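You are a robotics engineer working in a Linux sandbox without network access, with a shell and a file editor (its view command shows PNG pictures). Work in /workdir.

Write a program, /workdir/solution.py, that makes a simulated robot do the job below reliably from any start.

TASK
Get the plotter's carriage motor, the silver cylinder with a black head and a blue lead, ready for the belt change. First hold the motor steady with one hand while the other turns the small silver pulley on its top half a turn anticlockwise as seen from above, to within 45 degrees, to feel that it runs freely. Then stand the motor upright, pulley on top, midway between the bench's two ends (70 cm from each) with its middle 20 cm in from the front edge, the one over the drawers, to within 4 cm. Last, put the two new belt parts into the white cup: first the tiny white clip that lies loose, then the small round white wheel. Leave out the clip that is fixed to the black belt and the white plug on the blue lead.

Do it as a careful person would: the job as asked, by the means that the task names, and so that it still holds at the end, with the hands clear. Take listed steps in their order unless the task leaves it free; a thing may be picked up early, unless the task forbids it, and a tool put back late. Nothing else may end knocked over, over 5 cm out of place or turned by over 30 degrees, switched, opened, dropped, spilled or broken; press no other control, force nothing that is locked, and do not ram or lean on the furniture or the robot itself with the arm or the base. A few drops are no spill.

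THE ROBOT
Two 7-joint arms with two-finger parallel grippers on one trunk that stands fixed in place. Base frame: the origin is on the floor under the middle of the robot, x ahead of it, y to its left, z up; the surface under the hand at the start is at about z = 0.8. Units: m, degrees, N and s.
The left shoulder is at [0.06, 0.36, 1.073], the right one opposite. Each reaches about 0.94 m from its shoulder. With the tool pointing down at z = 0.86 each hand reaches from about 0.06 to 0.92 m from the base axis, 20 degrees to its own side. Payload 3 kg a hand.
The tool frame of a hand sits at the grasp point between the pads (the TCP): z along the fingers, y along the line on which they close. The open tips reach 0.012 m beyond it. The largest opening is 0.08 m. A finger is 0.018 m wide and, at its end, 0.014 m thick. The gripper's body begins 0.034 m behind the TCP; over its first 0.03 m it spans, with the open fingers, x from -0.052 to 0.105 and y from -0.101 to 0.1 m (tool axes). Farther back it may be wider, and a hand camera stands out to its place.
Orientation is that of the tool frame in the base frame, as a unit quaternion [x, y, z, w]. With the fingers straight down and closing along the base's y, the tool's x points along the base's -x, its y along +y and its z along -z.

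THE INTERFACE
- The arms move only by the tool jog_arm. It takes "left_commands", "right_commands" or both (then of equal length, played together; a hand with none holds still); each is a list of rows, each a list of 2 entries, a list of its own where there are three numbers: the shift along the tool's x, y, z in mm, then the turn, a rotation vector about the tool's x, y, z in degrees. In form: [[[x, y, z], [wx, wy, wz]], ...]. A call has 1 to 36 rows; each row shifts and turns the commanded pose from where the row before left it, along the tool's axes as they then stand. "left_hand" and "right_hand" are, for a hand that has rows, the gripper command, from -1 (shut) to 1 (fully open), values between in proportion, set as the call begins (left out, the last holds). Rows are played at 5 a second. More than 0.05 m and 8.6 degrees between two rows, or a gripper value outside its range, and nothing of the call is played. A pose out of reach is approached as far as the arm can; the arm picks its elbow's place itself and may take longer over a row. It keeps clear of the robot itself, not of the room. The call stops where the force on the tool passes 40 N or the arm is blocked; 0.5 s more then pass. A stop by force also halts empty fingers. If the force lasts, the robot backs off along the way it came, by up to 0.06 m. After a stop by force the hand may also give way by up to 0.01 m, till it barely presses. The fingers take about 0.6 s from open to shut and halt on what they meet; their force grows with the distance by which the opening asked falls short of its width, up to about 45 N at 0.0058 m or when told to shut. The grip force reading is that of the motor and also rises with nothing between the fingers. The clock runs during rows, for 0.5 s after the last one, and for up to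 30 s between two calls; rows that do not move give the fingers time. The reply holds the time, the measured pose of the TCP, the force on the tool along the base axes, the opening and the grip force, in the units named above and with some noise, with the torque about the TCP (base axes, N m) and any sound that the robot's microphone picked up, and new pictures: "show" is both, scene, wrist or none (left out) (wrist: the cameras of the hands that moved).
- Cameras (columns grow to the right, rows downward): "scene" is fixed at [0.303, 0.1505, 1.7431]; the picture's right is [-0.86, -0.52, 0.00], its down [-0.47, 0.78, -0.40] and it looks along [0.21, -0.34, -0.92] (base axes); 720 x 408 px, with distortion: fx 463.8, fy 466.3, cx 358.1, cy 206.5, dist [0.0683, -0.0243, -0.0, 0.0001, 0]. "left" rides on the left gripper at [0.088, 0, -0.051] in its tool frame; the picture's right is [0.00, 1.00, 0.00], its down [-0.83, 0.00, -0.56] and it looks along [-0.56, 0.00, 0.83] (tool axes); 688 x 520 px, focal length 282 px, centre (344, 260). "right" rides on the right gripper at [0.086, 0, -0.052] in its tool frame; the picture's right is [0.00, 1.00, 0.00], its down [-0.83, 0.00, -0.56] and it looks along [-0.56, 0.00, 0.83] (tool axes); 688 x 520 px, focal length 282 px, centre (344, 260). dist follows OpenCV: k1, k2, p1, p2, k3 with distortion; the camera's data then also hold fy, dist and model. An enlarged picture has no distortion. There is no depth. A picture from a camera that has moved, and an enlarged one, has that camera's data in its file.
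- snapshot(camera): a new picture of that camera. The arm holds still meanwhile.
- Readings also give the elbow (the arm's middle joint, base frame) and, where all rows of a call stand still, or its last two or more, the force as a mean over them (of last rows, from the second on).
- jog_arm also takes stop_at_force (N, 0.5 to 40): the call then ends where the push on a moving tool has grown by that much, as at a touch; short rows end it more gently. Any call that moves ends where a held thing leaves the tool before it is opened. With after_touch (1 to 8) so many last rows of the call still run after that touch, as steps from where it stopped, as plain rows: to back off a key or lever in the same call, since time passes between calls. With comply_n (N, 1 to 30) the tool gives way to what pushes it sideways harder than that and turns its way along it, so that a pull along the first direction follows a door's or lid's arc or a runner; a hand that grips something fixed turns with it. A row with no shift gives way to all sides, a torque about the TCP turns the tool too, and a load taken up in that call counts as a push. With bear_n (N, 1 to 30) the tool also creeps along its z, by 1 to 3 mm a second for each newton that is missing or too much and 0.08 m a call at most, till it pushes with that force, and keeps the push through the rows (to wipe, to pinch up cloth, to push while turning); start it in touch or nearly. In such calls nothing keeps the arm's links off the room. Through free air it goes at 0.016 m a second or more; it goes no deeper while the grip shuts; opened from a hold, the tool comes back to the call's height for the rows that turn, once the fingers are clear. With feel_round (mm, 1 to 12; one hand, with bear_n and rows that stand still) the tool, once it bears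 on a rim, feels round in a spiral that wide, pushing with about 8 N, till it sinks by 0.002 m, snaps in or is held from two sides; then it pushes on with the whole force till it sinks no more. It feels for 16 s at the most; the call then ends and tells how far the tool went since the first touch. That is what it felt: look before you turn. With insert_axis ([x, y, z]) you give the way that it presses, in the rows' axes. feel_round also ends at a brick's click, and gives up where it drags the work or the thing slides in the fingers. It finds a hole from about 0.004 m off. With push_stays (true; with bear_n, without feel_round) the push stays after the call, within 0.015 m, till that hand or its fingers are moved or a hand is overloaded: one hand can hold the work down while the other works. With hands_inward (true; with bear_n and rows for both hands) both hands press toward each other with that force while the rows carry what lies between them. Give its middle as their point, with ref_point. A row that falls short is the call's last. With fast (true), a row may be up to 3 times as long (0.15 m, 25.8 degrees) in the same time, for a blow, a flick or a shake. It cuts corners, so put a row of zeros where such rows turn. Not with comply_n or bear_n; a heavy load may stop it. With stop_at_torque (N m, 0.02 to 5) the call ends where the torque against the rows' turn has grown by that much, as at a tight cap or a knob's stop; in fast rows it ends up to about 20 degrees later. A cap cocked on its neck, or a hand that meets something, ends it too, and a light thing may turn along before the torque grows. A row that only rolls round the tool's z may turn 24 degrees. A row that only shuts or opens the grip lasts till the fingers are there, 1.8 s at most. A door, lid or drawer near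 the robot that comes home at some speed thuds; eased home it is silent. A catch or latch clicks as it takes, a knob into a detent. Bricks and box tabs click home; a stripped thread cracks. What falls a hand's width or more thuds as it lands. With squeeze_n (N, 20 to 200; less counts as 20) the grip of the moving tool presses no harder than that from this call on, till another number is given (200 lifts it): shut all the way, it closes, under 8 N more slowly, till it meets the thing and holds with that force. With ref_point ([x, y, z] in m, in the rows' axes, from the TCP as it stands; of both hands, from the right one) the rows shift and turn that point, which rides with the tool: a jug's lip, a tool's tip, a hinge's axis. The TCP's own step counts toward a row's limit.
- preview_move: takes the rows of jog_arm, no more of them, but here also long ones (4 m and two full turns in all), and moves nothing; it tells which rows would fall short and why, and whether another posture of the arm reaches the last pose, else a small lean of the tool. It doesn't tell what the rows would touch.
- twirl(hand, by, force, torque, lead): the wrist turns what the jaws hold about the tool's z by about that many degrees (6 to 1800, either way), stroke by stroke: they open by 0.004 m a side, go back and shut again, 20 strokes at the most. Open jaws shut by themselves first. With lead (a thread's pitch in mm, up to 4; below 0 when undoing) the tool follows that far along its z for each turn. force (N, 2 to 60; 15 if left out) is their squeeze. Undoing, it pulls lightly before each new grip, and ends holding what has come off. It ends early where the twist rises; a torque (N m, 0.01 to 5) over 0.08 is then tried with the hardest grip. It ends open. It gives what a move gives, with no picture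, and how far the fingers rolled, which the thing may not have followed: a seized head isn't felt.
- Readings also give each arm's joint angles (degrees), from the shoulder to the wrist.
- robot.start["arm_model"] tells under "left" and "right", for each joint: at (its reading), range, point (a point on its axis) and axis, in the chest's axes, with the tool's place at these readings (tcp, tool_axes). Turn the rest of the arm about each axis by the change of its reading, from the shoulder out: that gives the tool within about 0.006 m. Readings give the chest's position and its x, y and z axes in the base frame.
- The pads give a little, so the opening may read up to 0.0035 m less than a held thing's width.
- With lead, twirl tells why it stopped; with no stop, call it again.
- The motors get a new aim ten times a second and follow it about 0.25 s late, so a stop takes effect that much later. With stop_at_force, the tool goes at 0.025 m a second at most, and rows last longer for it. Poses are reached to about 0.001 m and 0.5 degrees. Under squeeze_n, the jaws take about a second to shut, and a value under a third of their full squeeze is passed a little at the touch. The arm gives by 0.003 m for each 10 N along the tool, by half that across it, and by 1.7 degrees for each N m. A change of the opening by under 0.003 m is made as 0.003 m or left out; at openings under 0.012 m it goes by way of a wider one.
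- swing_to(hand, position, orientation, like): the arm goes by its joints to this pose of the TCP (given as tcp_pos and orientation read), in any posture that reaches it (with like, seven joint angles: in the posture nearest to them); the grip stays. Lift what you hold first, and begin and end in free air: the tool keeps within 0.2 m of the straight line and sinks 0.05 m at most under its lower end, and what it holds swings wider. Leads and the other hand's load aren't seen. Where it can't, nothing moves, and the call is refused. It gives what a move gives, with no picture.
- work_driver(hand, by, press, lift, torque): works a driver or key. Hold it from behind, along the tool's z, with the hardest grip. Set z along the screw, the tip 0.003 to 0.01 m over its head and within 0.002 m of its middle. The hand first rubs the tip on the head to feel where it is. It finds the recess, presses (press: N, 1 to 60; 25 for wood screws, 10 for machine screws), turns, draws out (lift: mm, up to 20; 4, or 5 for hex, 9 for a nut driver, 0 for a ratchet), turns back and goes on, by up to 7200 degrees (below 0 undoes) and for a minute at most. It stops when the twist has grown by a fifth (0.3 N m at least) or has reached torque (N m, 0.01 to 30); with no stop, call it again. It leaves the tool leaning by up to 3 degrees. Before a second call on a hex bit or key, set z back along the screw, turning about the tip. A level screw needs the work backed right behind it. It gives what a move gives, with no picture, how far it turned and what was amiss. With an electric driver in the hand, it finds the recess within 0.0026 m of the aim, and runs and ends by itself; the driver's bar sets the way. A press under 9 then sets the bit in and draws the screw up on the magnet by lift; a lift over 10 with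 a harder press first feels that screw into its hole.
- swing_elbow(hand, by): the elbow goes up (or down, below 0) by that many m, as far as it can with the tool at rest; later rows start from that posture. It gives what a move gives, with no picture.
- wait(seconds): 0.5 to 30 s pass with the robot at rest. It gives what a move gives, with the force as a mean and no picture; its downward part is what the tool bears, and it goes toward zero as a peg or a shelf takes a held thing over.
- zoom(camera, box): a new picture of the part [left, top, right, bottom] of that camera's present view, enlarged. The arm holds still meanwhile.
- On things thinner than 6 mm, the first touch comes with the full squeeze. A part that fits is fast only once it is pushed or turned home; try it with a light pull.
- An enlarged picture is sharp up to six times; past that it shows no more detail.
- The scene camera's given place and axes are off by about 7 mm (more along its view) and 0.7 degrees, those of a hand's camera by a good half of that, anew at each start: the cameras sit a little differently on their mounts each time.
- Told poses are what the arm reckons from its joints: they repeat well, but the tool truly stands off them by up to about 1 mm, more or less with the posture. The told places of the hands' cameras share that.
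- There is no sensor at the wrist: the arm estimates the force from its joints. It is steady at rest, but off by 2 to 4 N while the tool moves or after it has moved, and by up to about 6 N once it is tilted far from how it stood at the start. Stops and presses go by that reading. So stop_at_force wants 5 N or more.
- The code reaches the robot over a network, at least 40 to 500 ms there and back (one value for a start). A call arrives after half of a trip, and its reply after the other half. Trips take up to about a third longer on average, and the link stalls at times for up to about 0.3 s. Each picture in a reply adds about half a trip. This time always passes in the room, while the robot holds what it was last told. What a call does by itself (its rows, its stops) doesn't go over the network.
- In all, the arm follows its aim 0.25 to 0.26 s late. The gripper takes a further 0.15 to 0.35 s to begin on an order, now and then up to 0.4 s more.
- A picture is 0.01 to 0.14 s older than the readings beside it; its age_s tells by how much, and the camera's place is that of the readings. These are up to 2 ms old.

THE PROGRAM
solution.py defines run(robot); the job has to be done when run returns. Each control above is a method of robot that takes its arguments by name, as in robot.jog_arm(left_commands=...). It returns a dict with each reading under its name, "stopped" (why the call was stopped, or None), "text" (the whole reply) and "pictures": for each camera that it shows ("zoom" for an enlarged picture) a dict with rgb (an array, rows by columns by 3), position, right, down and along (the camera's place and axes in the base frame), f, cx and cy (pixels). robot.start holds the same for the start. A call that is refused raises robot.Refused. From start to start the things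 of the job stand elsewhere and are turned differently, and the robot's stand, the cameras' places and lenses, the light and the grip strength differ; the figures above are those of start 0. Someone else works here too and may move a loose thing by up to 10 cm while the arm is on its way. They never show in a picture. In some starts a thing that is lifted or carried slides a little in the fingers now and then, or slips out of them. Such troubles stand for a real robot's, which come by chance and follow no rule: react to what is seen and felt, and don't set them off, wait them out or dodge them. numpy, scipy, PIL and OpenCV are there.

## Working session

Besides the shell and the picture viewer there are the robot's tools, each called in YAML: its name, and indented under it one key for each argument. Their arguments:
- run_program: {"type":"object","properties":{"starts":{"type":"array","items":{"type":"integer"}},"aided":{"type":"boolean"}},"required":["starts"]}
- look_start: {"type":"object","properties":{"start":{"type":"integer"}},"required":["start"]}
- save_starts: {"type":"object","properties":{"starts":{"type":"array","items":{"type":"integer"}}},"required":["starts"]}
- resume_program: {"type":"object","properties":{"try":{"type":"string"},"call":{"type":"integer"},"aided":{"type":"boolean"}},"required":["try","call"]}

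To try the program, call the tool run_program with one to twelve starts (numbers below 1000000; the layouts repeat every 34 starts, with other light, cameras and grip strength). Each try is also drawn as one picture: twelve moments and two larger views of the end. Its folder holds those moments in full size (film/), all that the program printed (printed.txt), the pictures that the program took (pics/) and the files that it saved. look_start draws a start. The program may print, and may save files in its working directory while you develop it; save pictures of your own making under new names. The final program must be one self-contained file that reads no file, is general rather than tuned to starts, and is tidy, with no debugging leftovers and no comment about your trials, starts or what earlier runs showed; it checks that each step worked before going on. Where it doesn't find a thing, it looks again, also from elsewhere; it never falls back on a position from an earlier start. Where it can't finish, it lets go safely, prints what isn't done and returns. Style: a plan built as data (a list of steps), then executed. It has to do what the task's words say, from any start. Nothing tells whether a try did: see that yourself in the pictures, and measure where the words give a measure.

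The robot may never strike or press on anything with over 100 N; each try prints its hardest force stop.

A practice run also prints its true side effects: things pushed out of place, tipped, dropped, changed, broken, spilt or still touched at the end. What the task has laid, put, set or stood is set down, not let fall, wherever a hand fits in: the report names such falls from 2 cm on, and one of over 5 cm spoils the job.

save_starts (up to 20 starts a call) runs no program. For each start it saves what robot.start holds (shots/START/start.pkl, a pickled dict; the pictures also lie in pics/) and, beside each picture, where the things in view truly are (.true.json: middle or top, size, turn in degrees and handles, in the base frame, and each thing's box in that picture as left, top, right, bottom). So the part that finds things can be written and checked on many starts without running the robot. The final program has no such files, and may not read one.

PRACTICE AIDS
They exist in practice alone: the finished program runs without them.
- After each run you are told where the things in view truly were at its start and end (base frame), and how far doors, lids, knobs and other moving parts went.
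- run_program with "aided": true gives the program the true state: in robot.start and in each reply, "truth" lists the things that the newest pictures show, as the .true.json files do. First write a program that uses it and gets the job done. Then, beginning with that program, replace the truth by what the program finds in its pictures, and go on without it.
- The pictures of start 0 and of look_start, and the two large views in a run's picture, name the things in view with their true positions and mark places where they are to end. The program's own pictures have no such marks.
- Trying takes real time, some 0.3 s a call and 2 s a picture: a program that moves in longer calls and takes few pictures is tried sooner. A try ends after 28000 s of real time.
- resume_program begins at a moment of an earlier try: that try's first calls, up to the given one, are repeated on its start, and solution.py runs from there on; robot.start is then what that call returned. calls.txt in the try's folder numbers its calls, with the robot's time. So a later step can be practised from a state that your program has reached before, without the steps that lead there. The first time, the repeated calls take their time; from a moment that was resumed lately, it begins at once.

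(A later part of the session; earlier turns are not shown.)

```bash
cd /workdir/src; cat b_vision.py
```

```text
# ------------------------------------------------------------------ vision

class View:
    """A picture from a hand's camera, with what each pixel looks like."""

    def __init__(self, picture, tool, opening):
        self.tool, self.opening = tool, opening
        self.told_eye = self.eye = np.array(picture["position"])
        self.axes = np.array([picture["right"], picture["down"], picture["along"]]).T
        self.f, self.centre = picture["f"], np.array([picture["cx"], picture["cy"]]) - 0.5
        blur = 0.7 if self.f < 400 else 1.5
        red, green, blue = cv2.split(np.log(cv2.GaussianBlur(picture["rgb"].astype(np.float32), (0, 0), blur) + 12))
        self.colour = np.dstack([(red + green + blue) / 3, green - blue, red - green])
        self.looks = {"light": self.colour[..., 0].copy()}
        self.free = None

    def pixel(self, points):
        local = (points - self.eye) @ self.axes
        return self.centre + self.f * local[..., :2] / np.maximum(local[..., 2:], 1e-4)

    def cast(self, pixels, height):
        rays = np.insert((pixels - self.centre) / self.f, 2, 1, axis=-1) @ self.axes.T
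        return onto_plane(self.eye, rays, height)

    def mount(self, offset):
        """Correct the camera's place, and mark the pixels that the hand does not hide."""
        self.eye = self.told_eye + self.tool.R @ offset
        hidden = np.zeros(self.colour.shape[:2], np.uint8)
        for box in (*hand_boxes(self.opening)[:8], np.array([(-0.02, -0.1, -0.05), (0.022, 0.1, -0.03)])):
            grown = corners(box + [[-0.0015], [0.0015]]) @ self.tool.R.T + self.tool.p
            cv2.fillConvexPoly(hidden, cv2.convexHull(self.pixel(grown).astype(np.int32)), 1)
        self.free = hidden == 0

    def wood_samples(self):
        """The colours of the pixels that show the middle of the workspace."""
        rows, columns = np.nonzero(self.free[::8, ::8])
        xy = self.cast(np.c_[columns, rows] * 8.0, 0)
        return self.colour[rows * 8, columns * 8][(np.abs(xy - [0.62, 0]) < [0.2, 0.55]).all(1)]

    def classify(self, wood):
        """Compare each pixel with the bench round it; `wood` is the bench's usual colour."""
        small = cv2.resize(self.colour, None, fx=1 / 8, fy=1 / 8, interpolation=cv2.INTER_AREA)
        alike = (np.abs(small - wood)[..., 1:] < 0.07).all(2)
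        usual = np.median(small[alike], axis=0) if alike.sum() > 50 else wood
        bench = usual
        for _ in range(3):
            weight = (np.abs(small - bench) < [0.5, 0.06, 0.07]).all(2, keepdims=True).astype(np.float32)
            bench = (cv2.GaussianBlur(small * weight, (0, 0), 5) + 1e-3 * usual) \
                / (cv2.GaussianBlur(weight, (0, 0), 5)[..., None] + 1e-3)
        light, yellow, red = cv2.split(self.colour - cv2.resize(bench.astype(np.float32), self.free.shape[::-1]))
        pale = -(yellow + red) + 0.25 * np.maximum(light - 0.15, 0)
        grey = ramp(pale, 0.07, 0.19) * ramp(np.abs(yellow - 1.3 * red), 0.40, 0.28) * ramp(pale, 0.85, 0.70)
        other = np.maximum(ramp(np.abs(pale), 0.08, 0.20), ramp(np.abs(yellow - red), 0.10, 0.22))
        black = ramp(light, -1.1, -1.5)
        thing = np.maximum(other, black)
        self.looks.update({
            "thing": thing,
            "near thing": cv2.dilate(thing, disc_kernel(2)),
            "white": grey * ramp(light, -0.25, 0.05),
            "shaded white": grey * ramp(light, -1.3, -1.0),
            "dark": np.maximum(grey * (0.6 + 0.4 * ramp(light, 0, -0.35)), black),
            "blue": ramp(pale, 0.5, 0.8) * ramp(light, 0.1, -0.1),
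        })

    def sample(self, look, points):
        """How much each point of an array of them has that look; NaN where it is not in view."""
        pixels = np.clip(self.pixel(points), -10, 5000).astype(np.float32)
        image = np.where(self.free, self.looks[look], np.nan).astype(np.float32)
        return cv2.remap(image, pixels, None, cv2.INTER_LINEAR, borderValue=np.nan)

    def find(self, thing, reach, turns=(0,)):
        """The best fit of the thing within reach of where it is thought to be."""
        for _ in range(2):
            span = max(np.abs(s[..., :2]).max() for s in thing.shape.solids)
            grid = Grid.around(thing.xy, reach + 2 * span + 0.04, 0.001 if span > 0.02 else 0.0005)
            image = self.sample(thing.shape.look, grid.points(thing.shape.level))
            thing = best_fit(score_map(image, grid, thing, turns, self.eye), grid, thing, reach)
            reach, turns = 0.006, (0,) if len(turns) == 1 else np.arange(-6, 7, 1.5)
        return thing


def onto_plane(eye, rays, height):
    fall = np.minimum(rays[..., 2:], -1e-3)
    return eye[:2] + rays[..., :2] * (BENCH_Z + height - eye[2]) / fall


def disc_kernel(radius):
    size = 2 * int(round(radius)) + 1
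    return cv2.getStructuringElement(cv2.MORPH_ELLIPSE, (size, size))


def silhouette(thing, solids, eye, half, cell):
    """The solids as seen from the eye (or from straight above), on the plane of the main outline."""
    image = np.zeros((2 * half + 1,) * 2, np.uint8)
    for points in thing.placed(solids):
        points = points.reshape(-1, 3)
        flat = points[:, :2] if eye is None else onto_plane(eye, points - eye, thing.shape.level)
        cells = np.clip((flat - thing.xy) / cell + half, -2000, 2000)
        cv2.fillConvexPoly(image, cv2.convexHull((cells * 16).astype(np.int32)), 1, shift=4)
    return image


def score_map(image, grid, thing, turns, eye=None):
    """For each cell: how much more the look shows inside the outline than round it, and at which yaw."""
    image = np.nan_to_num(image - 0.5).astype(np.float32)
    span = max(np.abs(s[..., :2]).max() for s in thing.shape.solids)
    half = int((1.5 * span + 0.03) / grid.cell)
    band = disc_kernel(max(2, min(0.008, span / 3) / grid.cell))
    scores = []
    for turn in turns:
        turned = replace(thing, yaw=thing.yaw + turn)
        body = silhouette(turned, thing.shape.solids, eye, half, grid.cell)
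        extra = silhouette(turned, thing.shape.extra, eye, half, grid.cell)
        ring = cv2.dilate(body, band) & ~body & ~extra
        scores.append(cv2.filter2D(image, -1, body / body.sum() - ring / ring.sum(), borderType=cv2.BORDER_CONSTANT))
    return np.max(scores, axis=0), thing.yaw + np.take(turns, np.argmax(scores, axis=0))


def best_fit(maps, grid, thing, reach):
    scores, yaws = maps
    scores = np.where(distance(grid.xy, thing.xy) <= reach, scores, -1)
    best = np.unravel_index(scores.argmax(), scores.shape)
    return replace(thing, xy=grid.xy[best], yaw=yaws[best], score=float(scores[best]))


def camera_offset(views):
    """How far the camera is off its told place, from where the edges of the open pads show."""
    view = views[0]
    light = np.mean([v.looks["light"] for v in views], axis=0)
    edge, outward = [], []
    for side, part in itertools.product((-1, 1), np.linspace(0.15, 0.85, 5)):
        across = side * (view.opening / 2 + 0.007 * part)
        edge += [(0.0088, across, 0.0117), (-0.0088, across, -0.0028),
                 (0.0088, side * (view.opening / 2 + 0.0081), -0.0028 + 0.0145 * part)]
        outward += [(0, 0, 0.0005), (-0.0005, 0, 0), (0, side * 0.0005, 0)]
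    edge, outward = np.array(edge), np.array(outward)

    def light_at(points):
        local = (points @ view.tool.R.T + view.tool.p - view.told_eye) @ view.axes
        pixels = view.centre + view.f * local[..., :2] / local[..., 2:]
        return map_coordinates(light, [pixels[..., 1], pixels[..., 0]], order=1, mode="nearest")

    offset = np.zeros(3)
    for reach, step in ((0.016, 0.0008), (0.001, 0.0002)):
        steps = np.arange(-reach, reach + step / 2, step)
        offsets = offset + np.array(list(itertools.product(steps, repeat=3)))
        shifted = edge - offsets[:, None]
        contrast = np.tanh(light_at(shifted + outward) - light_at(shifted - outward)).mean(1)
        offset = offsets[contrast.argmax()]
    return offset, contrast.max()


def samples(views, look, points):
    return np.array([view.sample(look, points) for view in views])


Bench = namedtuple("Bench", "front inward")


def find_bench(views):
    """The middle of the bench's front edge and the direction in from it, or None."""
    grid = Grid((0.1, -1.0), np.array([1.0, 1.0]), 0.002)
    thing = np.fmax.reduce(samples(views, "thing", grid.points(0)))

    def edge_strength(points, outward):
        cells = [(points + side * 0.006 * outward - grid.low) / grid.cell for side in (1, -1)]
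        outside, inside = (map_coordinates(thing, [c[..., 1], c[..., 0]], order=0, cval=np.nan) for c in cells)
        return gaussian_filter1d(np.nan_to_num(outside - inside).mean(1), 2)

    fronts = []
    depths = np.arange(0.15, 0.6, 0.002)
    for angle in np.arange(-12, 12.1, 0.25):
        inward, left = heading(angle)[:2], heading(angle + 90)[:2]
        strength = edge_strength(depths[:, None, None] * inward + np.linspace(-0.5, 0.5, 60)[:, None] * left, -inward)
        fronts.append((strength.max(), angle, depths[strength.argmax()]))
    front_strength, angle, depth = max(fronts)
    inward, left = heading(angle)[:2], heading(angle + 90)[:2]
    shifts = np.arange(-0.25, 0.25, 0.002)
    line = (depth + np.linspace(0.02, 0.3, 40))[:, None] * inward
    ends = sum(edge_strength(line + (shifts + side * BENCH_LENGTH / 2)[:, None, None] * left, side * left)
               for side in (-1, 1))
    if front_strength < 0.35 or ends.max() < 0.5:
        return None
    return Bench(depth * inward + shifts[ends.argmax()] * left, inward)


def bench_grid(bench, cell, margin=0.01):
    """A grid over the bench, and which of its cells lie on the bench top."""
    grid = Grid(bench.front - [0.1, 0.8], bench.front + [0.7, 0.8], cell)
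    return grid, on_bench(bench, grid.xy, margin)


def on_bench(bench, xy, margin):
    depth = (xy - bench.front) @ bench.inward
    along = (xy - bench.front) @ [-bench.inward[1], bench.inward[0]]
    return (depth > margin) & (depth < 0.62 - margin) & (np.abs(along) < BENCH_LENGTH / 2 - margin)


def likely_places(views, bench, shape, turns=(0,), count=4):
    """Where a tall thing may stand, the likeliest place first."""
    grid, top = bench_grid(bench, 0.003, margin=0.05)
    seen = samples(views, shape.look, grid.points(shape.level))
    image = np.nansum(seen, axis=0) / (np.isfinite(seen).sum(0) + 1)
    scores, yaws = score_map(image, grid, Thing(shape, bench.front), turns)
    scores[~top] = -1
    found = []
    for _ in range(count):
        found.append(best_fit((scores, yaws), grid, Thing(shape, bench.front), 2))
        scores[distance(grid.xy, found[-1].xy) < 0.06] = -1
    return found


# A small white thing, which fills the part `fill` of the oblong round it. Of a ring close round it, `crowded` is
# the part that is not bare bench, `blue` the blue area (mm2), and `belted` the dark area off the barer of its ends.
Blob = namedtuple("Blob", "xy yaw size fill crowded blue belted sightings", defaults=(1,))


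def covered(view, grid, height, things, spare):
    """The cells of the grid at that height that the things cover in the view, with some room to spare."""
    mask = np.zeros(grid.xy.shape[:2], np.uint8)
    for thing in things:
        for body in thing.placed([*thing.shape.solids, *thing.shape.extra]):
            cells = (onto_plane(view.eye, body.reshape(-1, 3) - view.eye, height) - grid.low) / grid.cell
            cv2.fillConvexPoly(mask, cv2.convexHull(np.round(cells).astype(np.int32)), 1)
    return cv2.dilate(mask, disc_kernel(spare / grid.cell)) > 0


def white_blobs(view, grid, tall_things=(), look="white"):
    """The small white things on the grid; the tall things are left out of the picture."""
    points = grid.points(0.011)
    white, dark, blue, thing = (view.sample(name, points) for name in (look, "dark", "blue", "thing"))
    white[covered(view, grid, 0.011, tall_things, 0.001)] = 0
    near_tall = covered(view, grid, 0.011, tall_things, 0.004)
    dark[near_tall] = thing[near_tall] = 0
    mask = cv2.morphologyEx((white > 0.5).astype(np.uint8), cv2.MORPH_CLOSE, disc_kernel(0.001 / grid.cell))
    mask = cv2.morphologyEx(mask, cv2.MORPH_OPEN, disc_kernel(0.0012 / grid.cell))
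    under_lead = cv2.dilate((blue > 0.5).astype(np.uint8), disc_kernel(0.004 / grid.cell))
    mask |= cv2.morphologyEx(mask, cv2.MORPH_CLOSE, disc_kernel(0.004 / grid.cell)) & under_lead
    blobs = []
    for outline in cv2.findContours(mask, cv2.RETR_EXTERNAL, cv2.CHAIN_APPROX_SIMPLE)[0]:
        middle, sides, angle = cv2.minAreaRect(outline)
        size = (np.sort(sides)[::-1] + 0.5) * grid.cell
        if not (0.009 < size[0] < 0.045 and size[1] > 0.004):
            continue
        body = cv2.drawContours(np.zeros_like(mask), [outline], 0, 1, -1)
        ring = cv2.dilate(body, disc_kernel(0.008 / grid.cell)) > cv2.dilate(body, disc_kernel(0.003 / grid.cell))
        if np.isfinite(thing[ring]).mean() < 0.9 or np.nanmean(thing[ring]) > 0.5:
            continue
        xy, yaw, area = grid.place(middle), angle + (90 if sides[1] > sides[0] else 0), (grid.cell * 1000) ** 2
        along, across = ((grid.xy[ring] - xy) @ spin(UP, yaw)[:2, :2]).T
        ends = [np.nansum(dark[ring][(side * along > 0) & (np.abs(across) < 0.005)]) for side in (-1, 1)]
        fill = cv2.contourArea(cv2.convexHull(outline)) / np.prod(sides)
        blobs.append(Blob(xy, yaw, size, fill, np.nanmean(thing[ring]), np.nansum(blue[ring]) * area, min(ends) * area))
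    return blobs


def sightings(views, bench):
    """(eye, blob) pairs for the small white things that the views show on the bench."""
    grid = bench_grid(bench, 0.001)[0]
    return [(view.eye, blob) for view in views for blob in white_blobs(view, grid) if on_bench(bench, blob.xy, 0.005)]


def hides(thing, eye, xy):
    """Whether the thing stands between the eye and a place on the bench."""
    for body in thing.placed([*thing.shape.solids, *thing.shape.extra]):
        outline = cv2.convexHull(onto_plane(eye, body.reshape(-1, 3) - eye, 0.011).astype(np.float32))
        if cv2.pointPolygonTest(outline, tuple(xy), True) > -0.004:
            return True
    return False


def small_things(seen):
    """The blobs of some sightings, each once and as the steepest view shows it."""
    blobs = []
    for _, blob in sorted(seen, key=lambda pair: distance(pair[1].xy, pair[0][:2]) / (pair[0][2] - BENCH_Z)):
        if all(distance(blob.xy, other.xy) > 0.017 for other in blobs):
            blobs.append(blob._replace(sightings=sum(distance(blob.xy, other.xy) <= 0.017 for _, other in seen)))
    return blobs


def misfit(blob, name):
    """How far the blob's size is from that of the named part, however that rests."""
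    return min(distance(shape.size, blob.size) for shape in PARTS[name])


def unlikeness(blob, name):
    """A rough rank for a blob that may have been seen from far off and at a slant."""
    size = 60 * misfit(blob, name) + 60 * abs(blob.size[1] - PARTS[name][0].size[1])
    return size + 4 * blob.crowded + 0.4 * (blob.blue + blob.belted > 2) + 1 / blob.sightings


def as_part(blob, name):
    """A blob seen close up as the named part, or None. The plug and the belt's own clip have tethers."""
    errors = [distance(shape.size, blob.size) + 0.012 * abs(shape.fill - blob.fill) for shape in PARTS[name]]
    error, shape = min(errors), PARTS[name][np.argmin(errors)]
    on_lead = blob.blue > 1 and distance(PLUG_SIZE, blob.size) < error + 0.001
    on_belt = name == "clip" and blob.belted > 3
    score = 1 - 100 * error - blob.crowded
    if error > 0.0035 or score < 0.55 or on_lead or on_belt:
        return None
    return Thing(shape, blob.xy, blob.yaw, score)


# A part, with points on the low things that lie round it and points on the motor's lead near it.
Find = namedtuple("Find", "part around lead")


def with_surroundings(view, part, tall_things):
    grid = Grid.around(part.xy, 0.06, 0.002)
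    points = grid.points(0.004)
    known = covered(view, grid, 0.004, [part], 0.004) | covered(view, grid, 0.004, tall_things, 0.006)
    return Find(part, points[(view.sample("thing", points) > 0.8) & ~known], points[view.sample("blue", points) > 0.4])


def lead_came_up(before, after):
    """Whether blue shows in new places near the fingers, in the second of two views from the same pose."""
    near = cv2.circle(np.zeros(after.free.shape, np.uint8), after.pixel(after.tool.p).astype(int), 170, 1, -1) > 0
    fresh = (after.looks["blue"] > 0.5) & (cv2.dilate(before.looks["blue"], disc_kernel(5)) < 0.2)
    return np.sum(fresh & near & before.free & after.free) > 250


def pulley_mark(view, pulley):
    """The direction of the black mark on the pulley's top, or None."""
    rays = np.array([heading(angle) for angle in range(360)])
    points = at_height(pulley.xy, PULLEY.level) + np.linspace(0.005, 0.007, 9)[:, None, None] * rays
    light = gaussian_filter1d(view.sample("light", points).mean(0), 2, mode="wrap")
    dip = median_filter(light, 41, mode="wrap") - light
    others = dip[np.abs(wrap(np.arange(360) - dip.argmax())) > 25]
    return dip.argmax() if dip.max() > max(0.08, 2 * others.max()) else None


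# What lies in the cup: places on its edges, counted from the cup's middle, and the area (mm2) that they span.
Contents = namedtuple("Contents", "places area")


def cup_contents(view, cup):
    grid = Grid.around(cup.xy, 0.035, 0.0003)
    light = np.nan_to_num(view.sample("light", grid.points(0.01)))
    sharpness = np.hypot(*np.gradient(light - cv2.GaussianBlur(light, (0, 0), 4)))
    edges = (sharpness > 0.045) & (distance(grid.xy, cup.xy) < 0.026)
    _, labels, stats, _ = cv2.connectedComponentsWithStats(edges.astype(np.uint8))
    places = grid.xy[edges & (stats[labels, cv2.CC_STAT_AREA] > 25)] - cup.xy
    area = cv2.contourArea(cv2.convexHull(np.float32(1000 * places))) if len(places) else 0
    return Contents(places[::10], area)


def clutter(views, bench):
    """Points that fill the room in which no view sees through to the bare bench."""
    grid, filled = bench_grid(bench, 0.007)
    points = []
    for height in (0.003, *np.arange(0.01, 0.2, 0.01)):
        layer = grid.points(height)
        filled &= np.fmin.reduce(samples(views, "near thing", layer)) > 0.4
        points.append(layer[filled])
    return np.vstack(points)
```

run_program:
  starts: [2074,2075,2076,2077,2078,2079,2080,2081,2082,2083,2084,2085]

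```text
start 2074: the program ran to its end; ended at 408 s after 198 calls; force stops 0; side effects: none; picture: runs/025_start2074/film.png
truly, at the start (base frame, m): carriage motor middle [0.605, -0.085, 0.859], turned -109.0 degrees; motor pulley middle [0.595, -0.071, 0.92], turned to -0.0 degrees (shut 0.0, open 360.0); service bench top [0.62, -0.03, 0.8], turned -90.0 degrees; spare belt clip middle [0.553, -0.366, 0.81], turned -165.0 degrees; rinsing cup middle [0.458, -0.325, 0.828], turned 50.0 degrees; spare idler pulley middle [0.513, 0.162, 0.807], turned -149.0 degrees; left mount screw middle [0.596, -0.048, 0.908], turned -109.0 degrees; rear mount screw middle [0.628, -0.067, 0.908], turned -109.0 degrees; right mount screw middle [0.595, -0.09, 0.908], turned -109.0 degrees; tension spring middle [0.637, -0.11, 0.912], turned -109.0 degrees; motor lead middle [0.607, 0.035, 0.803]; sponge middle [0.635, 0.25, 0.816]; volts dial middle [0.794, 0.255, 0.861], turned to 0.0 degrees (shut 0.0, open 240.0); motor lead plug middle [0.501, 0.093, 0.806], turned 71.0 degrees; star screwdriver middle [0.434, -0.45, 0.813], turned -90.0 degrees; lid middle [0.935, 0.08, 0.943], turned -90.0 degrees
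truly, at the end (base frame, m): carriage motor middle [0.5, -0.036, 0.859], turned -109.0 degrees; motor pulley middle [0.49, -0.022, 0.92], turned to 178.3 degrees (shut 0.0, open 360.0); service bench top [0.62, -0.03, 0.8], turned -90.0 degrees; spare belt clip middle [0.462, -0.322, 0.808], turned 42.0 degrees; rinsing cup middle [0.46, -0.324, 0.828], turned 53.0 degrees; spare idler pulley middle [0.481, -0.328, 0.814], turned 167.0 degrees; star screwdriver middle [0.434, -0.45, 0.813], turned -90.0 degrees; foam swab middle [0.498, -0.533, 0.806], turned -90.0 degrees; cover screw middle [0.47, -0.653, 0.807], turned -135.0 degrees; cover screw middle [0.489, -0.628, 0.807], turned -130.0 degrees; steel parts dish middle [0.48, -0.65, 0.813], turned -90.0 degrees; cover screw middle [0.49, -0.669, 0.807], turned 100.0 degrees; felt oiler middle [0.578, -0.505, 0.807], turned -87.0 degrees
truly, parts that move: motor pulley turns from 0 (shut) to 360 (open) degrees: -0 at the start, -0.6 to 178.3 on the way, 178.3 at the end; volts dial turns from 0 (shut) to 240 (open) degrees: 0 at the start, 0 to 0 on the way, 0 at the end; tester power switch turns from -12 (shut) to 12 (open) degrees: -12 at the start, -12 to -12 on the way, -12 at the end; middle bench drawer slides from 0 (shut) to 330 (open) mm: 0 at the start, 0 to 0 on the way, 0 at the end
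put the wheel into the cup: the fingers did not close on the wheel
The job is done.

start 2075: the program ran to its end; ended at 300 s after 193 calls; force stops 0; side effects: none; picture: runs/025_start2075/film.png
truly, at the start (base frame, m): carriage motor middle [0.647, -0.066, 0.859], turned -90.0 degrees; motor pulley middle [0.633, -0.056, 0.92], turned to -0.0 degrees (shut 0.0, open 360.0); service bench top [0.67, -0.03, 0.8], turned -90.0 degrees; spare belt clip middle [0.575, -0.162, 0.81], turned -97.0 degrees; rinsing cup middle [0.725, -0.2, 0.828], turned -80.0 degrees; spare idler pulley middle [0.537, 0.197, 0.807], turned -104.0 degrees; sponge middle [0.685, 0.25, 0.816]; left mount screw middle [0.627, -0.034, 0.908], turned -90.0 degrees; motor lead plug middle [0.492, 0.069, 0.806], turned 90.0 degrees; right mount screw middle [0.64, -0.074, 0.908], turned -90.0 degrees; motor lead middle [0.611, 0.048, 0.803]; rear mount screw middle [0.664, -0.042, 0.908], turned -90.0 degrees; tension spring middle [0.686, -0.08, 0.912], turned -90.0 degrees; volts dial middle [0.844, 0.255, 0.861], turned to 0.0 degrees (shut 0.0, open 240.0); tester power switch middle [0.839, 0.311, 0.855], turned to -12.0 degrees (shut -12.0, open 12.0); star screwdriver middle [0.484, -0.45, 0.813], turned -90.0 degrees
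truly, at the end (base frame, m): carriage motor middle [0.551, -0.032, 0.859], turned -90.0 degrees; motor pulley middle [0.536, -0.022, 0.92], turned to 179.5 degrees (shut 0.0, open 360.0); service bench top [0.67, -0.03, 0.8], turned -90.0 degrees; spare belt clip middle [0.73, -0.177, 0.814], turned -101.0 degrees; rinsing cup middle [0.725, -0.2, 0.828], turned -80.0 degrees; spare idler pulley middle [0.726, -0.208, 0.811], turned -178.0 degrees; star screwdriver middle [0.484, -0.45, 0.813], turned -90.0 degrees; cover screw middle [0.52, -0.653, 0.807], turned -135.0 degrees; foam swab middle [0.547, -0.533, 0.806], turned -90.0 degrees; steel parts dish middle [0.53, -0.65, 0.813], turned -90.0 degrees; cover screw middle [0.539, -0.628, 0.807], turned -130.0 degrees; felt oiler middle [0.628, -0.505, 0.807], turned -87.0 degrees
truly, parts that move: motor pulley turns from 0 (shut) to 360 (open) degrees: -0 at the start, -0.1 to 179.5 on the way, 179.5 at the end; volts dial turns from 0 (shut) to 240 (open) degrees: 0 at the start, 0 to 0 on the way, 0 at the end; tester power switch turns from -12 (shut) to 12 (open) degrees: -12 at the start, -12 to -12 on the way, -12 at the end; middle bench drawer slides from 0 (shut) to 330 (open) mm: 0 at the start, 0 to 0 on the way, 0 at the end; right bench drawer slides from 0 (shut) to 330 (open) mm: 0 at the start, 0 to 0 on the way, 0 at the end
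put the wheel into the cup: stopped in row 22 (right hand): the held thing left the tool; the commanded pose is now the measured one
The job is done.

start 2076: the program ran to its end; ended at 314 s after 177 calls; force stops 0; side effects: none; picture: runs/025_start2076/film.png
truly, at the start (base frame, m): carriage motor middle [0.698, -0.066, 0.859], turned -90.0 degrees; motor pulley middle [0.683, -0.056, 0.92], turned to -0.0 degrees (shut 0.0, open 360.0); service bench top [0.72, -0.03, 0.8], turned -90.0 degrees; spare belt clip middle [0.783, -0.074, 0.81], turned -44.0 degrees; rinsing cup middle [0.634, -0.25, 0.828], turned -44.0 degrees; spare idler pulley middle [0.611, 0.276, 0.807], turned 42.0 degrees; left mount screw middle [0.677, -0.034, 0.908], turned -90.0 degrees; star screwdriver middle [0.534, -0.45, 0.813], turned -90.0 degrees; rear mount screw middle [0.714, -0.042, 0.908], turned -90.0 degrees; motor lead plug middle [0.542, 0.069, 0.806], turned 90.0 degrees; right mount screw middle [0.69, -0.074, 0.908], turned -90.0 degrees; sponge middle [0.735, 0.25, 0.816]; motor lead middle [0.661, 0.048, 0.803]; tension spring middle [0.736, -0.079, 0.912], turned -90.0 degrees; felt oiler middle [0.678, -0.505, 0.807], turned -87.0 degrees; foam swab middle [0.598, -0.533, 0.806], turned -90.0 degrees
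truly, at the end (base frame, m): carriage motor middle [0.597, -0.048, 0.859], turned -90.0 degrees; motor pulley middle [0.583, -0.038, 0.92], turned to 180.0 degrees (shut 0.0, open 360.0); service bench top [0.72, -0.03, 0.8], turned -90.0 degrees; spare belt clip middle [0.633, -0.251, 0.814], turned -46.0 degrees; rinsing cup middle [0.634, -0.25, 0.828], turned -44.0 degrees; spare idler pulley middle [0.626, -0.233, 0.811], turned -29.0 degrees; star screwdriver middle [0.534, -0.45, 0.813], turned -90.0 degrees; cover screw middle [0.57, -0.653, 0.807], turned -135.0 degrees; foam swab middle [0.598, -0.533, 0.806], turned -90.0 degrees; steel parts dish middle [0.58, -0.65, 0.813], turned -90.0 degrees; cover screw middle [0.589, -0.628, 0.807], turned -130.0 degrees
truly, parts that move: motor pulley turns from 0 (shut) to 360 (open) degrees: -0 at the start, -0 to 180 on the way, 180 at the end; volts dial turns from 0 (shut) to 240 (open) degrees: 0 at the start, 0 to 0 on the way, 0 at the end; tester power switch turns from -12 (shut) to 12 (open) degrees: -12 at the start, -12 to -12 on the way, -12 at the end; middle bench drawer slides from 0 (shut) to 330 (open) mm: 0 at the start, 0 to 0 on the way, 0 at the end
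The job is done.

start 2077: the program ran to its end; ended at 331 s after 207 calls; force stops 0; side effects: none; picture: runs/025_start2077/film.png
truly, at the start (base frame, m): carriage motor middle [0.698, -0.016, 0.859], turned -90.0 degrees; motor pulley middle [0.683, -0.006, 0.92], turned to -0.0 degrees (shut 0.0, open 360.0); service bench top [0.72, 0.02, 0.8], turned -90.0 degrees; spare belt clip middle [0.556, -0.278, 0.81], turned -82.0 degrees; rinsing cup middle [0.667, -0.294, 0.828], turned 41.0 degrees; spare idler pulley middle [0.583, 0.233, 0.807], turned -67.0 degrees; star screwdriver middle [0.534, -0.4, 0.813], turned -90.0 degrees; felt oiler middle [0.678, -0.455, 0.807], turned -87.0 degrees; foam swab middle [0.598, -0.483, 0.806], turned -90.0 degrees; left mount screw middle [0.677, 0.016, 0.908], turned -90.0 degrees; rear mount screw middle [0.714, 0.008, 0.908], turned -90.0 degrees; sponge middle [0.735, 0.3, 0.816]; right mount screw middle [0.69, -0.024, 0.908], turned -90.0 degrees; cover screw middle [0.589, -0.578, 0.807], turned -130.0 degrees; tension spring middle [0.736, -0.029, 0.912], turned -90.0 degrees; motor lead plug middle [0.542, 0.119, 0.806], turned 90.0 degrees
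truly, at the end (base frame, m): carriage motor middle [0.598, 0.024, 0.859], turned -91.0 degrees; motor pulley middle [0.584, 0.035, 0.92], turned to 187.4 degrees (shut 0.0, open 360.0); service bench top [0.72, 0.02, 0.8], turned -90.0 degrees; spare belt clip middle [0.674, -0.293, 0.814], turned -91.0 degrees; rinsing cup middle [0.667, -0.294, 0.828], turned 41.0 degrees; spare idler pulley middle [0.667, -0.311, 0.811], turned -80.0 degrees; cover screw middle [0.57, -0.603, 0.807], turned -135.0 degrees; steel parts dish middle [0.58, -0.6, 0.813], turned -90.0 degrees; cover screw middle [0.589, -0.578, 0.807], turned -130.0 degrees; cover screw middle [0.59, -0.619, 0.807], turned 100.0 degrees; foam swab middle [0.598, -0.483, 0.806], turned -90.0 degrees; star screwdriver middle [0.534, -0.4, 0.813], turned -90.0 degrees
truly, parts that move: motor pulley turns from 0 (shut) to 360 (open) degrees: -0 at the start, -2.1 to 187.5 on the way, 187.4 at the end; volts dial turns from 0 (shut) to 240 (open) degrees: 0 at the start, 0 to 0 on the way, 0 at the end; middle bench drawer slides from 0 (shut) to 330 (open) mm: 0 at the start, 0 to 0 on the way, 0 at the end; tester power switch turns from -12 (shut) to 12 (open) degrees: -12 at the start, -12 to -12 on the way, -12 at the end; right bench drawer slides from 0 (shut) to 330 (open) mm: 0 at the start, 0 to 0 on the way, 0 at the end
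put the wheel into the cup: the wheel is no longer where it was
The job is done.

start 2078: the program ran to its end; ended at 284 s after 168 calls; force stops 0; side effects: none; picture: runs/025_start2078/film.png
truly, at the start (base frame, m): carriage motor middle [0.648, -0.116, 0.859], turned -90.0 degrees; motor pulley middle [0.633, -0.106, 0.92], turned to -0.0 degrees (shut 0.0, open 360.0); service bench top [0.67, -0.08, 0.8], turned -90.0 degrees; spare belt clip middle [0.763, -0.283, 0.81], turned 134.0 degrees; rinsing cup middle [0.522, -0.305, 0.828], turned -114.0 degrees; spare idler pulley middle [0.562, 0.083, 0.807], turned -40.0 degrees; motor lead plug middle [0.492, 0.019, 0.806], turned 90.0 degrees; left mount screw middle [0.627, -0.084, 0.908], turned -90.0 degrees; right mount screw middle [0.64, -0.124, 0.908], turned -90.0 degrees; rear mount screw middle [0.664, -0.092, 0.908], turned -90.0 degrees; tension spring middle [0.686, -0.129, 0.912], turned -90.0 degrees; motor lead middle [0.611, -0.002, 0.803]; star screwdriver middle [0.484, -0.5, 0.813], turned -90.0 degrees; felt oiler middle [0.628, -0.555, 0.807], turned -87.0 degrees; sponge middle [0.685, 0.2, 0.816]; foam swab middle [0.548, -0.583, 0.806], turned -90.0 degrees
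truly, at the end (base frame, m): carriage motor middle [0.549, -0.085, 0.859], turned -90.0 degrees; motor pulley middle [0.534, -0.075, 0.92], turned to 178.7 degrees (shut 0.0, open 360.0); service bench top [0.67, -0.08, 0.8], turned -90.0 degrees; spare belt clip middle [0.51, -0.316, 0.814], turned 130.0 degrees; rinsing cup middle [0.522, -0.305, 0.828], turned -114.0 degrees; spare idler pulley middle [0.527, -0.297, 0.811], turned -69.0 degrees; star screwdriver middle [0.484, -0.5, 0.813], turned -90.0 degrees; foam swab middle [0.548, -0.583, 0.806], turned -90.0 degrees; cover screw middle [0.52, -0.703, 0.807], turned -135.0 degrees; cover screw middle [0.539, -0.678, 0.807], turned -130.0 degrees; steel parts dish middle [0.53, -0.7, 0.813], turned -90.0 degrees; cover screw middle [0.54, -0.719, 0.807], turned 100.0 degrees; felt oiler middle [0.628, -0.555, 0.807], turned -87.0 degrees
truly, parts that move: motor pulley turns from 0 (shut) to 360 (open) degrees: -0 at the start, -0.7 to 178.7 on the way, 178.7 at the end; tester power switch turns from -12 (shut) to 12 (open) degrees: -12 at the start, -12 to -12 on the way, -12 at the end; volts dial turns from 0 (shut) to 240 (open) degrees: 0 at the start, 0 to 0 on the way, 0 at the end; middle bench drawer slides from 0 (shut) to 330 (open) mm: 0 at the start, 0 to 0 on the way, 0 at the end
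The job is done.

start 2079: the program ran to its end; ended at 273 s after 169 calls; force stops 0; side effects: none; picture: runs/025_start2079/film.png
truly, at the start (base frame, m): carriage motor middle [0.647, -0.066, 0.859], turned -90.0 degrees; motor pulley middle [0.633, -0.056, 0.92], turned to -0.0 degrees (shut 0.0, open 360.0); service bench top [0.67, -0.03, 0.8], turned -90.0 degrees; spare belt clip middle [0.718, -0.074, 0.81], turned 9.0 degrees; rinsing cup middle [0.66, -0.26, 0.828], turned 88.0 degrees; spare idler pulley middle [0.555, 0.056, 0.807], turned 30.0 degrees; left mount screw middle [0.627, -0.034, 0.908], turned -90.0 degrees; rear mount screw middle [0.664, -0.042, 0.908], turned -90.0 degrees; right mount screw middle [0.64, -0.074, 0.908], turned -90.0 degrees; motor lead plug middle [0.492, 0.069, 0.806], turned 90.0 degrees; tension spring middle [0.686, -0.08, 0.912], turned -90.0 degrees; motor lead middle [0.612, 0.05, 0.803]; sponge middle [0.685, 0.25, 0.816]; star screwdriver middle [0.484, -0.45, 0.813], turned -90.0 degrees; volts dial middle [0.844, 0.255, 0.861], turned to 0.0 degrees (shut 0.0, open 240.0); felt oiler middle [0.628, -0.505, 0.807], turned -87.0 degrees
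truly, at the end (base frame, m): carriage motor middle [0.55, -0.043, 0.859], turned -90.0 degrees; motor pulley middle [0.535, -0.032, 0.92], turned to 179.0 degrees (shut 0.0, open 360.0); service bench top [0.67, -0.03, 0.8], turned -90.0 degrees; spare belt clip middle [0.657, -0.277, 0.814], turned -19.0 degrees; rinsing cup middle [0.658, -0.26, 0.828], turned 87.0 degrees; spare idler pulley middle [0.661, -0.245, 0.811], turned 0.0 degrees; star screwdriver middle [0.484, -0.45, 0.813], turned -90.0 degrees; cover screw middle [0.52, -0.653, 0.807], turned -135.0 degrees; foam swab middle [0.547, -0.533, 0.806], turned -90.0 degrees; steel parts dish middle [0.53, -0.65, 0.813], turned -90.0 degrees; cover screw middle [0.539, -0.628, 0.807], turned -130.0 degrees; cover screw middle [0.54, -0.669, 0.807], turned 100.0 degrees; felt oiler middle [0.628, -0.505, 0.807], turned -87.0 degrees
truly, parts that move: motor pulley turns from 0 (shut) to 360 (open) degrees: -0 at the start, -0.7 to 179 on the way, 179 at the end; volts dial turns from 0 (shut) to 240 (open) degrees: 0 at the start, 0 to 0 on the way, 0 at the end; tester power switch turns from -12 (shut) to 12 (open) degrees: -12 at the start, -12 to -12 on the way, -12 at the end; middle bench drawer slides from 0 (shut) to 330 (open) mm: 0 at the start, 0 to 0 on the way, 0 at the end
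The job is done.

start 2080: the program ran to its end; ended at 297 s after 180 calls; force stops 0; side effects: none; picture: runs/025_start2080/film.png
truly, at the start (base frame, m): carriage motor middle [0.648, -0.066, 0.859], turned -90.0 degrees; motor pulley middle [0.633, -0.056, 0.92], turned to -0.0 degrees (shut 0.0, open 360.0); service bench top [0.67, -0.03, 0.8], turned -90.0 degrees; spare belt clip middle [0.59, -0.41, 0.81], turned 9.0 degrees; rinsing cup middle [0.533, -0.302, 0.828], turned -116.0 degrees; spare idler pulley middle [0.552, 0.257, 0.807], turned -166.0 degrees; left mount screw middle [0.627, -0.034, 0.908], turned -90.0 degrees; rear mount screw middle [0.664, -0.042, 0.908], turned -90.0 degrees; right mount screw middle [0.64, -0.074, 0.908], turned -90.0 degrees; tension spring middle [0.686, -0.079, 0.912], turned -90.0 degrees; motor lead plug middle [0.492, 0.069, 0.806], turned 90.0 degrees; motor lead middle [0.611, 0.048, 0.803]; sponge middle [0.685, 0.25, 0.816]; star screwdriver middle [0.484, -0.45, 0.813], turned -90.0 degrees; foam swab middle [0.548, -0.533, 0.806], turned -90.0 degrees; felt oiler middle [0.628, -0.505, 0.807], turned -87.0 degrees
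truly, at the end (base frame, m): carriage motor middle [0.549, -0.029, 0.859], turned -90.0 degrees; motor pulley middle [0.535, -0.019, 0.92], turned to 180.3 degrees (shut 0.0, open 360.0); service bench top [0.67, -0.03, 0.8], turned -90.0 degrees; spare belt clip middle [0.532, -0.316, 0.814], turned 15.0 degrees; rinsing cup middle [0.532, -0.302, 0.828], turned -116.0 degrees; spare idler pulley middle [0.522, -0.286, 0.811], turned 90.0 degrees; star screwdriver middle [0.484, -0.45, 0.813], turned -90.0 degrees; cover screw middle [0.52, -0.653, 0.807], turned -135.0 degrees; foam swab middle [0.548, -0.533, 0.806], turned -90.0 degrees; steel parts dish middle [0.53, -0.65, 0.813], turned -90.0 degrees; cover screw middle [0.539, -0.628, 0.807], turned -130.0 degrees; cover screw middle [0.54, -0.669, 0.807], turned 100.0 degrees; felt oiler middle [0.628, -0.505, 0.807], turned -87.0 degrees
truly, parts that move: motor pulley turns from 0 (shut) to 360 (open) degrees: -0 at the start, -0.1 to 180.4 on the way, 180.3 at the end; volts dial turns from 0 (shut) to 240 (open) degrees: 0 at the start, 0 to 0 on the way, 0 at the end; tester power switch turns from -12 (shut) to 12 (open) degrees: -12 at the start, -12 to -12 on the way, -12 at the end; middle bench drawer slides from 0 (shut) to 330 (open) mm: 0 at the start, 0 to 0 on the way, 0 at the end
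The job is done.

start 2081: the program ran to its end; ended at 320 s after 198 calls; force stops 0; side effects: none; picture: runs/025_start2081/film.png
truly, at the start (base frame, m): carriage motor middle [0.646, -0.094, 0.859], turned -95.0 degrees; motor pulley middle [0.633, -0.083, 0.92], turned to -0.0 degrees (shut 0.0, open 360.0); service bench top [0.67, -0.08, 0.8], turned -90.0 degrees; spare belt clip middle [0.622, -0.3, 0.81], turned 166.0 degrees; rinsing cup middle [0.474, -0.198, 0.828], turned 80.0 degrees; spare idler pulley middle [0.564, 0.209, 0.807], turned 21.0 degrees; right mount screw middle [0.638, -0.101, 0.908], turned -95.0 degrees; left mount screw middle [0.629, -0.06, 0.908], turned -95.0 degrees; tension spring middle [0.683, -0.111, 0.912], turned -95.0 degrees; rear mount screw middle [0.665, -0.072, 0.908], turned -95.0 degrees; star screwdriver middle [0.484, -0.5, 0.813], turned -90.0 degrees; motor lead plug middle [0.504, 0.055, 0.806], turned 84.0 degrees; motor lead middle [0.621, 0.023, 0.803]; sponge middle [0.685, 0.2, 0.816]; felt oiler middle [0.628, -0.555, 0.807], turned -87.0 degrees; volts dial middle [0.844, 0.205, 0.861], turned to 0.0 degrees (shut 0.0, open 240.0)
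truly, at the end (base frame, m): carriage motor middle [0.546, -0.09, 0.859], turned -95.0 degrees; motor pulley middle [0.533, -0.079, 0.92], turned to 177.4 degrees (shut 0.0, open 360.0); service bench top [0.67, -0.08, 0.8], turned -90.0 degrees; spare belt clip middle [0.472, -0.214, 0.814], turned 172.0 degrees; rinsing cup middle [0.475, -0.2, 0.828], turned 81.0 degrees; spare idler pulley middle [0.479, -0.18, 0.814], turned -172.0 degrees; star screwdriver middle [0.484, -0.5, 0.813], turned -90.0 degrees; foam swab middle [0.547, -0.583, 0.806], turned -90.0 degrees; cover screw middle [0.52, -0.703, 0.807], turned -135.0 degrees; cover screw middle [0.539, -0.678, 0.807], turned -130.0 degrees; steel parts dish middle [0.53, -0.7, 0.813], turned -90.0 degrees; cover screw middle [0.54, -0.719, 0.807], turned 100.0 degrees; felt oiler middle [0.628, -0.555, 0.807], turned -87.0 degrees
truly, parts that move: motor pulley turns from 0 (shut) to 360 (open) degrees: -0 at the start, -0.4 to 177.4 on the way, 177.4 at the end; volts dial turns from 0 (shut) to 240 (open) degrees: 0 at the start, 0 to 0 on the way, 0 at the end; tester power switch turns from -12 (shut) to 12 (open) degrees: -12 at the start, -12 to -12 on the way, -12 at the end; middle bench drawer slides from 0 (shut) to 330 (open) mm: 0 at the start, 0 to 0 on the way, 0 at the end
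put the wheel into the cup: the fingers did not close on the wheel
The job is done.

start 2082: the program ran to its end; ended at 278 s after 168 calls; force stops 0; side effects: none; picture: runs/025_start2082/film.png
truly, at the start (base frame, m): carriage motor middle [0.626, -0.084, 0.859], turned -104.0 degrees; motor pulley middle [0.614, -0.071, 0.92], turned to -0.0 degrees (shut 0.0, open 360.0); service bench top [0.67, -0.03, 0.8], turned -90.0 degrees; spare belt clip middle [0.466, 0.004, 0.81], turned 66.0 degrees; rinsing cup middle [0.523, -0.304, 0.828], turned 55.0 degrees; spare idler pulley middle [0.557, 0.12, 0.807], turned -31.0 degrees; right mount screw middle [0.616, -0.09, 0.908], turned -104.0 degrees; tension spring middle [0.66, -0.106, 0.912], turned -104.0 degrees; left mount screw middle [0.613, -0.048, 0.908], turned -104.0 degrees; rear mount screw middle [0.647, -0.065, 0.908], turned -104.0 degrees; sponge middle [0.685, 0.25, 0.816]; motor lead plug middle [0.507, 0.084, 0.806], turned 76.0 degrees; motor lead middle [0.617, 0.035, 0.803]; volts dial middle [0.844, 0.255, 0.861], turned to 0.0 degrees (shut 0.0, open 240.0); star screwdriver middle [0.484, -0.45, 0.813], turned -90.0 degrees; tester power switch middle [0.839, 0.311, 0.855], turned to -12.0 degrees (shut -12.0, open 12.0)
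truly, at the end (base frame, m): carriage motor middle [0.553, -0.043, 0.859], turned -104.0 degrees; motor pulley middle [0.541, -0.03, 0.92], turned to 177.5 degrees (shut 0.0, open 360.0); service bench top [0.67, -0.03, 0.8], turned -90.0 degrees; spare belt clip middle [0.525, -0.317, 0.814], turned 32.0 degrees; rinsing cup middle [0.521, -0.303, 0.828], turned 56.0 degrees; spare idler pulley middle [0.52, -0.296, 0.811], turned -26.0 degrees; star screwdriver middle [0.484, -0.45, 0.813], turned -90.0 degrees; cover screw middle [0.52, -0.653, 0.807], turned -135.0 degrees; foam swab middle [0.547, -0.533, 0.806], turned -90.0 degrees; steel parts dish middle [0.53, -0.65, 0.813], turned -90.0 degrees; cover screw middle [0.539, -0.628, 0.807], turned -130.0 degrees; cover screw middle [0.54, -0.669, 0.807], turned 100.0 degrees; felt oiler middle [0.628, -0.505, 0.807], turned -87.0 degrees
truly, parts that move: motor pulley turns from 0 (shut) to 360 (open) degrees: -0 at the start, -1.5 to 177.5 on the way, 177.5 at the end; volts dial turns from 0 (shut) to 240 (open) degrees: 0 at the start, 0 to 0 on the way, 0 at the end; tester power switch turns from -12 (shut) to 12 (open) degrees: -12 at the start, -12 to -12 on the way, -12 at the end; middle bench drawer slides from 0 (shut) to 330 (open) mm: 0 at the start, 0 to 0 on the way, 0 at the end
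The job is done.

start 2083: the program ran to its end; ended at 273 s after 165 calls; force stops 0; side effects: none; picture: runs/025_start2083/film.png
truly, at the start (base frame, m): carriage motor middle [0.598, -0.066, 0.859], turned -90.0 degrees; motor pulley middle [0.583, -0.056, 0.92], turned to -0.0 degrees (shut 0.0, open 360.0); service bench top [0.62, -0.03, 0.8], turned -90.0 degrees; spare belt clip middle [0.46, -0.359, 0.81], turned 20.0 degrees; rinsing cup middle [0.567, -0.244, 0.828], turned -176.0 degrees; spare idler pulley middle [0.486, 0.052, 0.807], turned 167.0 degrees; motor lead plug middle [0.442, 0.069, 0.806], turned 90.0 degrees; left mount screw middle [0.577, -0.034, 0.908], turned -90.0 degrees; star screwdriver middle [0.434, -0.45, 0.813], turned -90.0 degrees; right mount screw middle [0.59, -0.074, 0.908], turned -90.0 degrees; tension spring middle [0.636, -0.079, 0.912], turned -90.0 degrees; rear mount screw middle [0.614, -0.042, 0.908], turned -90.0 degrees; felt oiler middle [0.578, -0.505, 0.807], turned -87.0 degrees; motor lead middle [0.561, 0.048, 0.803]; foam swab middle [0.498, -0.533, 0.806], turned -90.0 degrees; dusting brush middle [0.795, -0.221, 0.804], turned -82.0 degrees
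truly, at the end (base frame, m): carriage motor middle [0.5, -0.044, 0.859], turned -90.0 degrees; motor pulley middle [0.485, -0.033, 0.92], turned to 178.6 degrees (shut 0.0, open 360.0); service bench top [0.62, -0.03, 0.8], turned -90.0 degrees; spare belt clip middle [0.57, -0.248, 0.814], turned 28.0 degrees; rinsing cup middle [0.568, -0.239, 0.828], turned -179.0 degrees; spare idler pulley middle [0.569, -0.221, 0.811], turned 147.0 degrees; star screwdriver middle [0.434, -0.45, 0.813], turned -90.0 degrees; foam swab middle [0.498, -0.533, 0.806], turned -90.0 degrees; cover screw middle [0.47, -0.653, 0.807], turned -135.0 degrees; cover screw middle [0.489, -0.628, 0.807], turned -130.0 degrees; steel parts dish middle [0.48, -0.65, 0.813], turned -90.0 degrees; cover screw middle [0.49, -0.669, 0.807], turned 100.0 degrees; felt oiler middle [0.578, -0.505, 0.807], turned -87.0 degrees
truly, parts that move: motor pulley turns from 0 (shut) to 360 (open) degrees: -0 at the start, -0 to 178.7 on the way, 178.6 at the end; volts dial turns from 0 (shut) to 240 (open) degrees: 0 at the start, 0 to 0 on the way, 0 at the end; tester power switch turns from -12 (shut) to 12 (open) degrees: -12 at the start, -12 to -12 on the way, -12 at the end; middle bench drawer slides from 0 (shut) to 330 (open) mm: 0 at the start, 0 to 0 on the way, 0 at the end
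The job is done.

start 2084: the program ran to its end; ended at 276 s after 173 calls; force stops 0; side effects: none; picture: runs/025_start2084/film.png
truly, at the start (base frame, m): carriage motor middle [0.598, -0.066, 0.859], turned -90.0 degrees; motor pulley middle [0.583, -0.056, 0.92], turned to -0.0 degrees (shut 0.0, open 360.0); service bench top [0.62, -0.03, 0.8], turned -90.0 degrees; spare belt clip middle [0.486, -0.308, 0.81], turned -172.0 degrees; rinsing cup middle [0.568, -0.308, 0.828], turned 79.0 degrees; spare idler pulley middle [0.481, 0.14, 0.807], turned 112.0 degrees; left mount screw middle [0.577, -0.034, 0.908], turned -90.0 degrees; rear mount screw middle [0.614, -0.042, 0.908], turned -90.0 degrees; star screwdriver middle [0.434, -0.45, 0.813], turned -90.0 degrees; right mount screw middle [0.59, -0.074, 0.908], turned -90.0 degrees; tension spring middle [0.636, -0.079, 0.912], turned -90.0 degrees; sponge middle [0.635, 0.25, 0.816]; motor lead middle [0.561, 0.048, 0.803]; volts dial middle [0.794, 0.255, 0.861], turned to 0.0 degrees (shut 0.0, open 240.0); felt oiler middle [0.578, -0.505, 0.807], turned -87.0 degrees; foam swab middle [0.498, -0.533, 0.806], turned -90.0 degrees
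truly, at the end (base frame, m): carriage motor middle [0.502, -0.037, 0.859], turned -90.0 degrees; motor pulley middle [0.488, -0.027, 0.92], turned to 171.0 degrees (shut 0.0, open 360.0); service bench top [0.62, -0.03, 0.8], turned -90.0 degrees; spare belt clip middle [0.581, -0.309, 0.814], turned 180.0 degrees; rinsing cup middle [0.568, -0.308, 0.828], turned 79.0 degrees; spare idler pulley middle [0.558, -0.313, 0.811], turned 42.0 degrees; star screwdriver middle [0.434, -0.45, 0.813], turned -90.0 degrees; foam swab middle [0.498, -0.533, 0.806], turned -90.0 degrees; cover screw middle [0.47, -0.653, 0.807], turned -135.0 degrees; cover screw middle [0.489, -0.628, 0.807], turned -130.0 degrees; steel parts dish middle [0.48, -0.65, 0.813], turned -90.0 degrees; cover screw middle [0.49, -0.669, 0.807], turned 100.0 degrees; felt oiler middle [0.578, -0.505, 0.807], turned -87.0 degrees
truly, parts that move: motor pulley turns from 0 (shut) to 360 (open) degrees: -0 at the start, -1.2 to 171 on the way, 171 at the end; volts dial turns from 0 (shut) to 240 (open) degrees: 0 at the start, 0 to 0 on the way, 0 at the end; tester power switch turns from -12 (shut) to 12 (open) degrees: -12 at the start, -12 to -12 on the way, -12 at the end; middle bench drawer slides from 0 (shut) to 330 (open) mm: 0 at the start, 0 to 0 on the way, 0 at the end; right bench drawer slides from 0 (shut) to 330 (open) mm: 0 at the start, 0 to 0 on the way, 0 at the end; left bench drawer slides from 0 (shut) to 330 (open) mm: 0 at the start, 0 to 0 on the way, 0 at the end
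The job is done.

start 2085: the program ran to its end; ended at 306 s after 171 calls; force stops 0; side effects: none; picture: runs/025_start2085/film.png
truly, at the start (base frame, m): carriage motor middle [0.648, -0.016, 0.859], turned -90.0 degrees; motor pulley middle [0.633, -0.006, 0.92], turned to -0.0 degrees (shut 0.0, open 360.0); service bench top [0.67, 0.02, 0.8], turned -90.0 degrees; spare belt clip middle [0.593, -0.182, 0.81], turned 162.0 degrees; rinsing cup middle [0.754, -0.126, 0.828], turned -163.0 degrees; spare idler pulley middle [0.557, 0.166, 0.807], turned -35.0 degrees; right mount screw middle [0.64, -0.024, 0.908], turned -90.0 degrees; left mount screw middle [0.627, 0.016, 0.908], turned -90.0 degrees; tension spring middle [0.686, -0.029, 0.912], turned -90.0 degrees; rear mount screw middle [0.664, 0.008, 0.908], turned -90.0 degrees; sponge middle [0.685, 0.3, 0.816]; motor lead plug middle [0.492, 0.119, 0.806], turned 90.0 degrees; motor lead middle [0.611, 0.098, 0.803]; star screwdriver middle [0.484, -0.4, 0.813], turned -90.0 degrees; volts dial middle [0.844, 0.305, 0.861], turned to 0.0 degrees (shut 0.0, open 240.0); felt oiler middle [0.628, -0.455, 0.807], turned -87.0 degrees
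truly, at the end (base frame, m): carriage motor middle [0.557, 0.016, 0.859], turned -77.0 degrees; motor pulley middle [0.541, 0.022, 0.92], turned to 180.6 degrees (shut 0.0, open 360.0); service bench top [0.67, 0.02, 0.8], turned -90.0 degrees; spare belt clip middle [0.759, -0.12, 0.814], turned 150.0 degrees; rinsing cup middle [0.754, -0.126, 0.828], turned -162.0 degrees; spare idler pulley middle [0.742, -0.138, 0.811], turned -1.0 degrees; cover screw middle [0.52, -0.603, 0.807], turned -135.0 degrees; steel parts dish middle [0.53, -0.6, 0.813], turned -90.0 degrees; cover screw middle [0.539, -0.578, 0.807], turned -130.0 degrees; cover screw middle [0.54, -0.619, 0.807], turned 100.0 degrees; foam swab middle [0.548, -0.483, 0.806], turned -90.0 degrees; star screwdriver middle [0.484, -0.4, 0.813], turned -90.0 degrees
truly, parts that move: motor pulley turns from 0 (shut) to 360 (open) degrees: -0 at the start, -0.1 to 180.6 on the way, 180.6 at the end; volts dial turns from 0 (shut) to 240 (open) degrees: 0 at the start, 0 to 0 on the way, 0 at the end; tester power switch turns from -12 (shut) to 12 (open) degrees: -12 at the start, -12 to -12 on the way, -12 at the end; middle bench drawer slides from 0 (shut) to 330 (open) mm: 0 at the start, 0 to 0 on the way, 0 at the end; right bench drawer slides from 0 (shut) to 330 (open) mm: 0 at the start, 0 to 0 on the way, 0 at the end
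The job is done.
```

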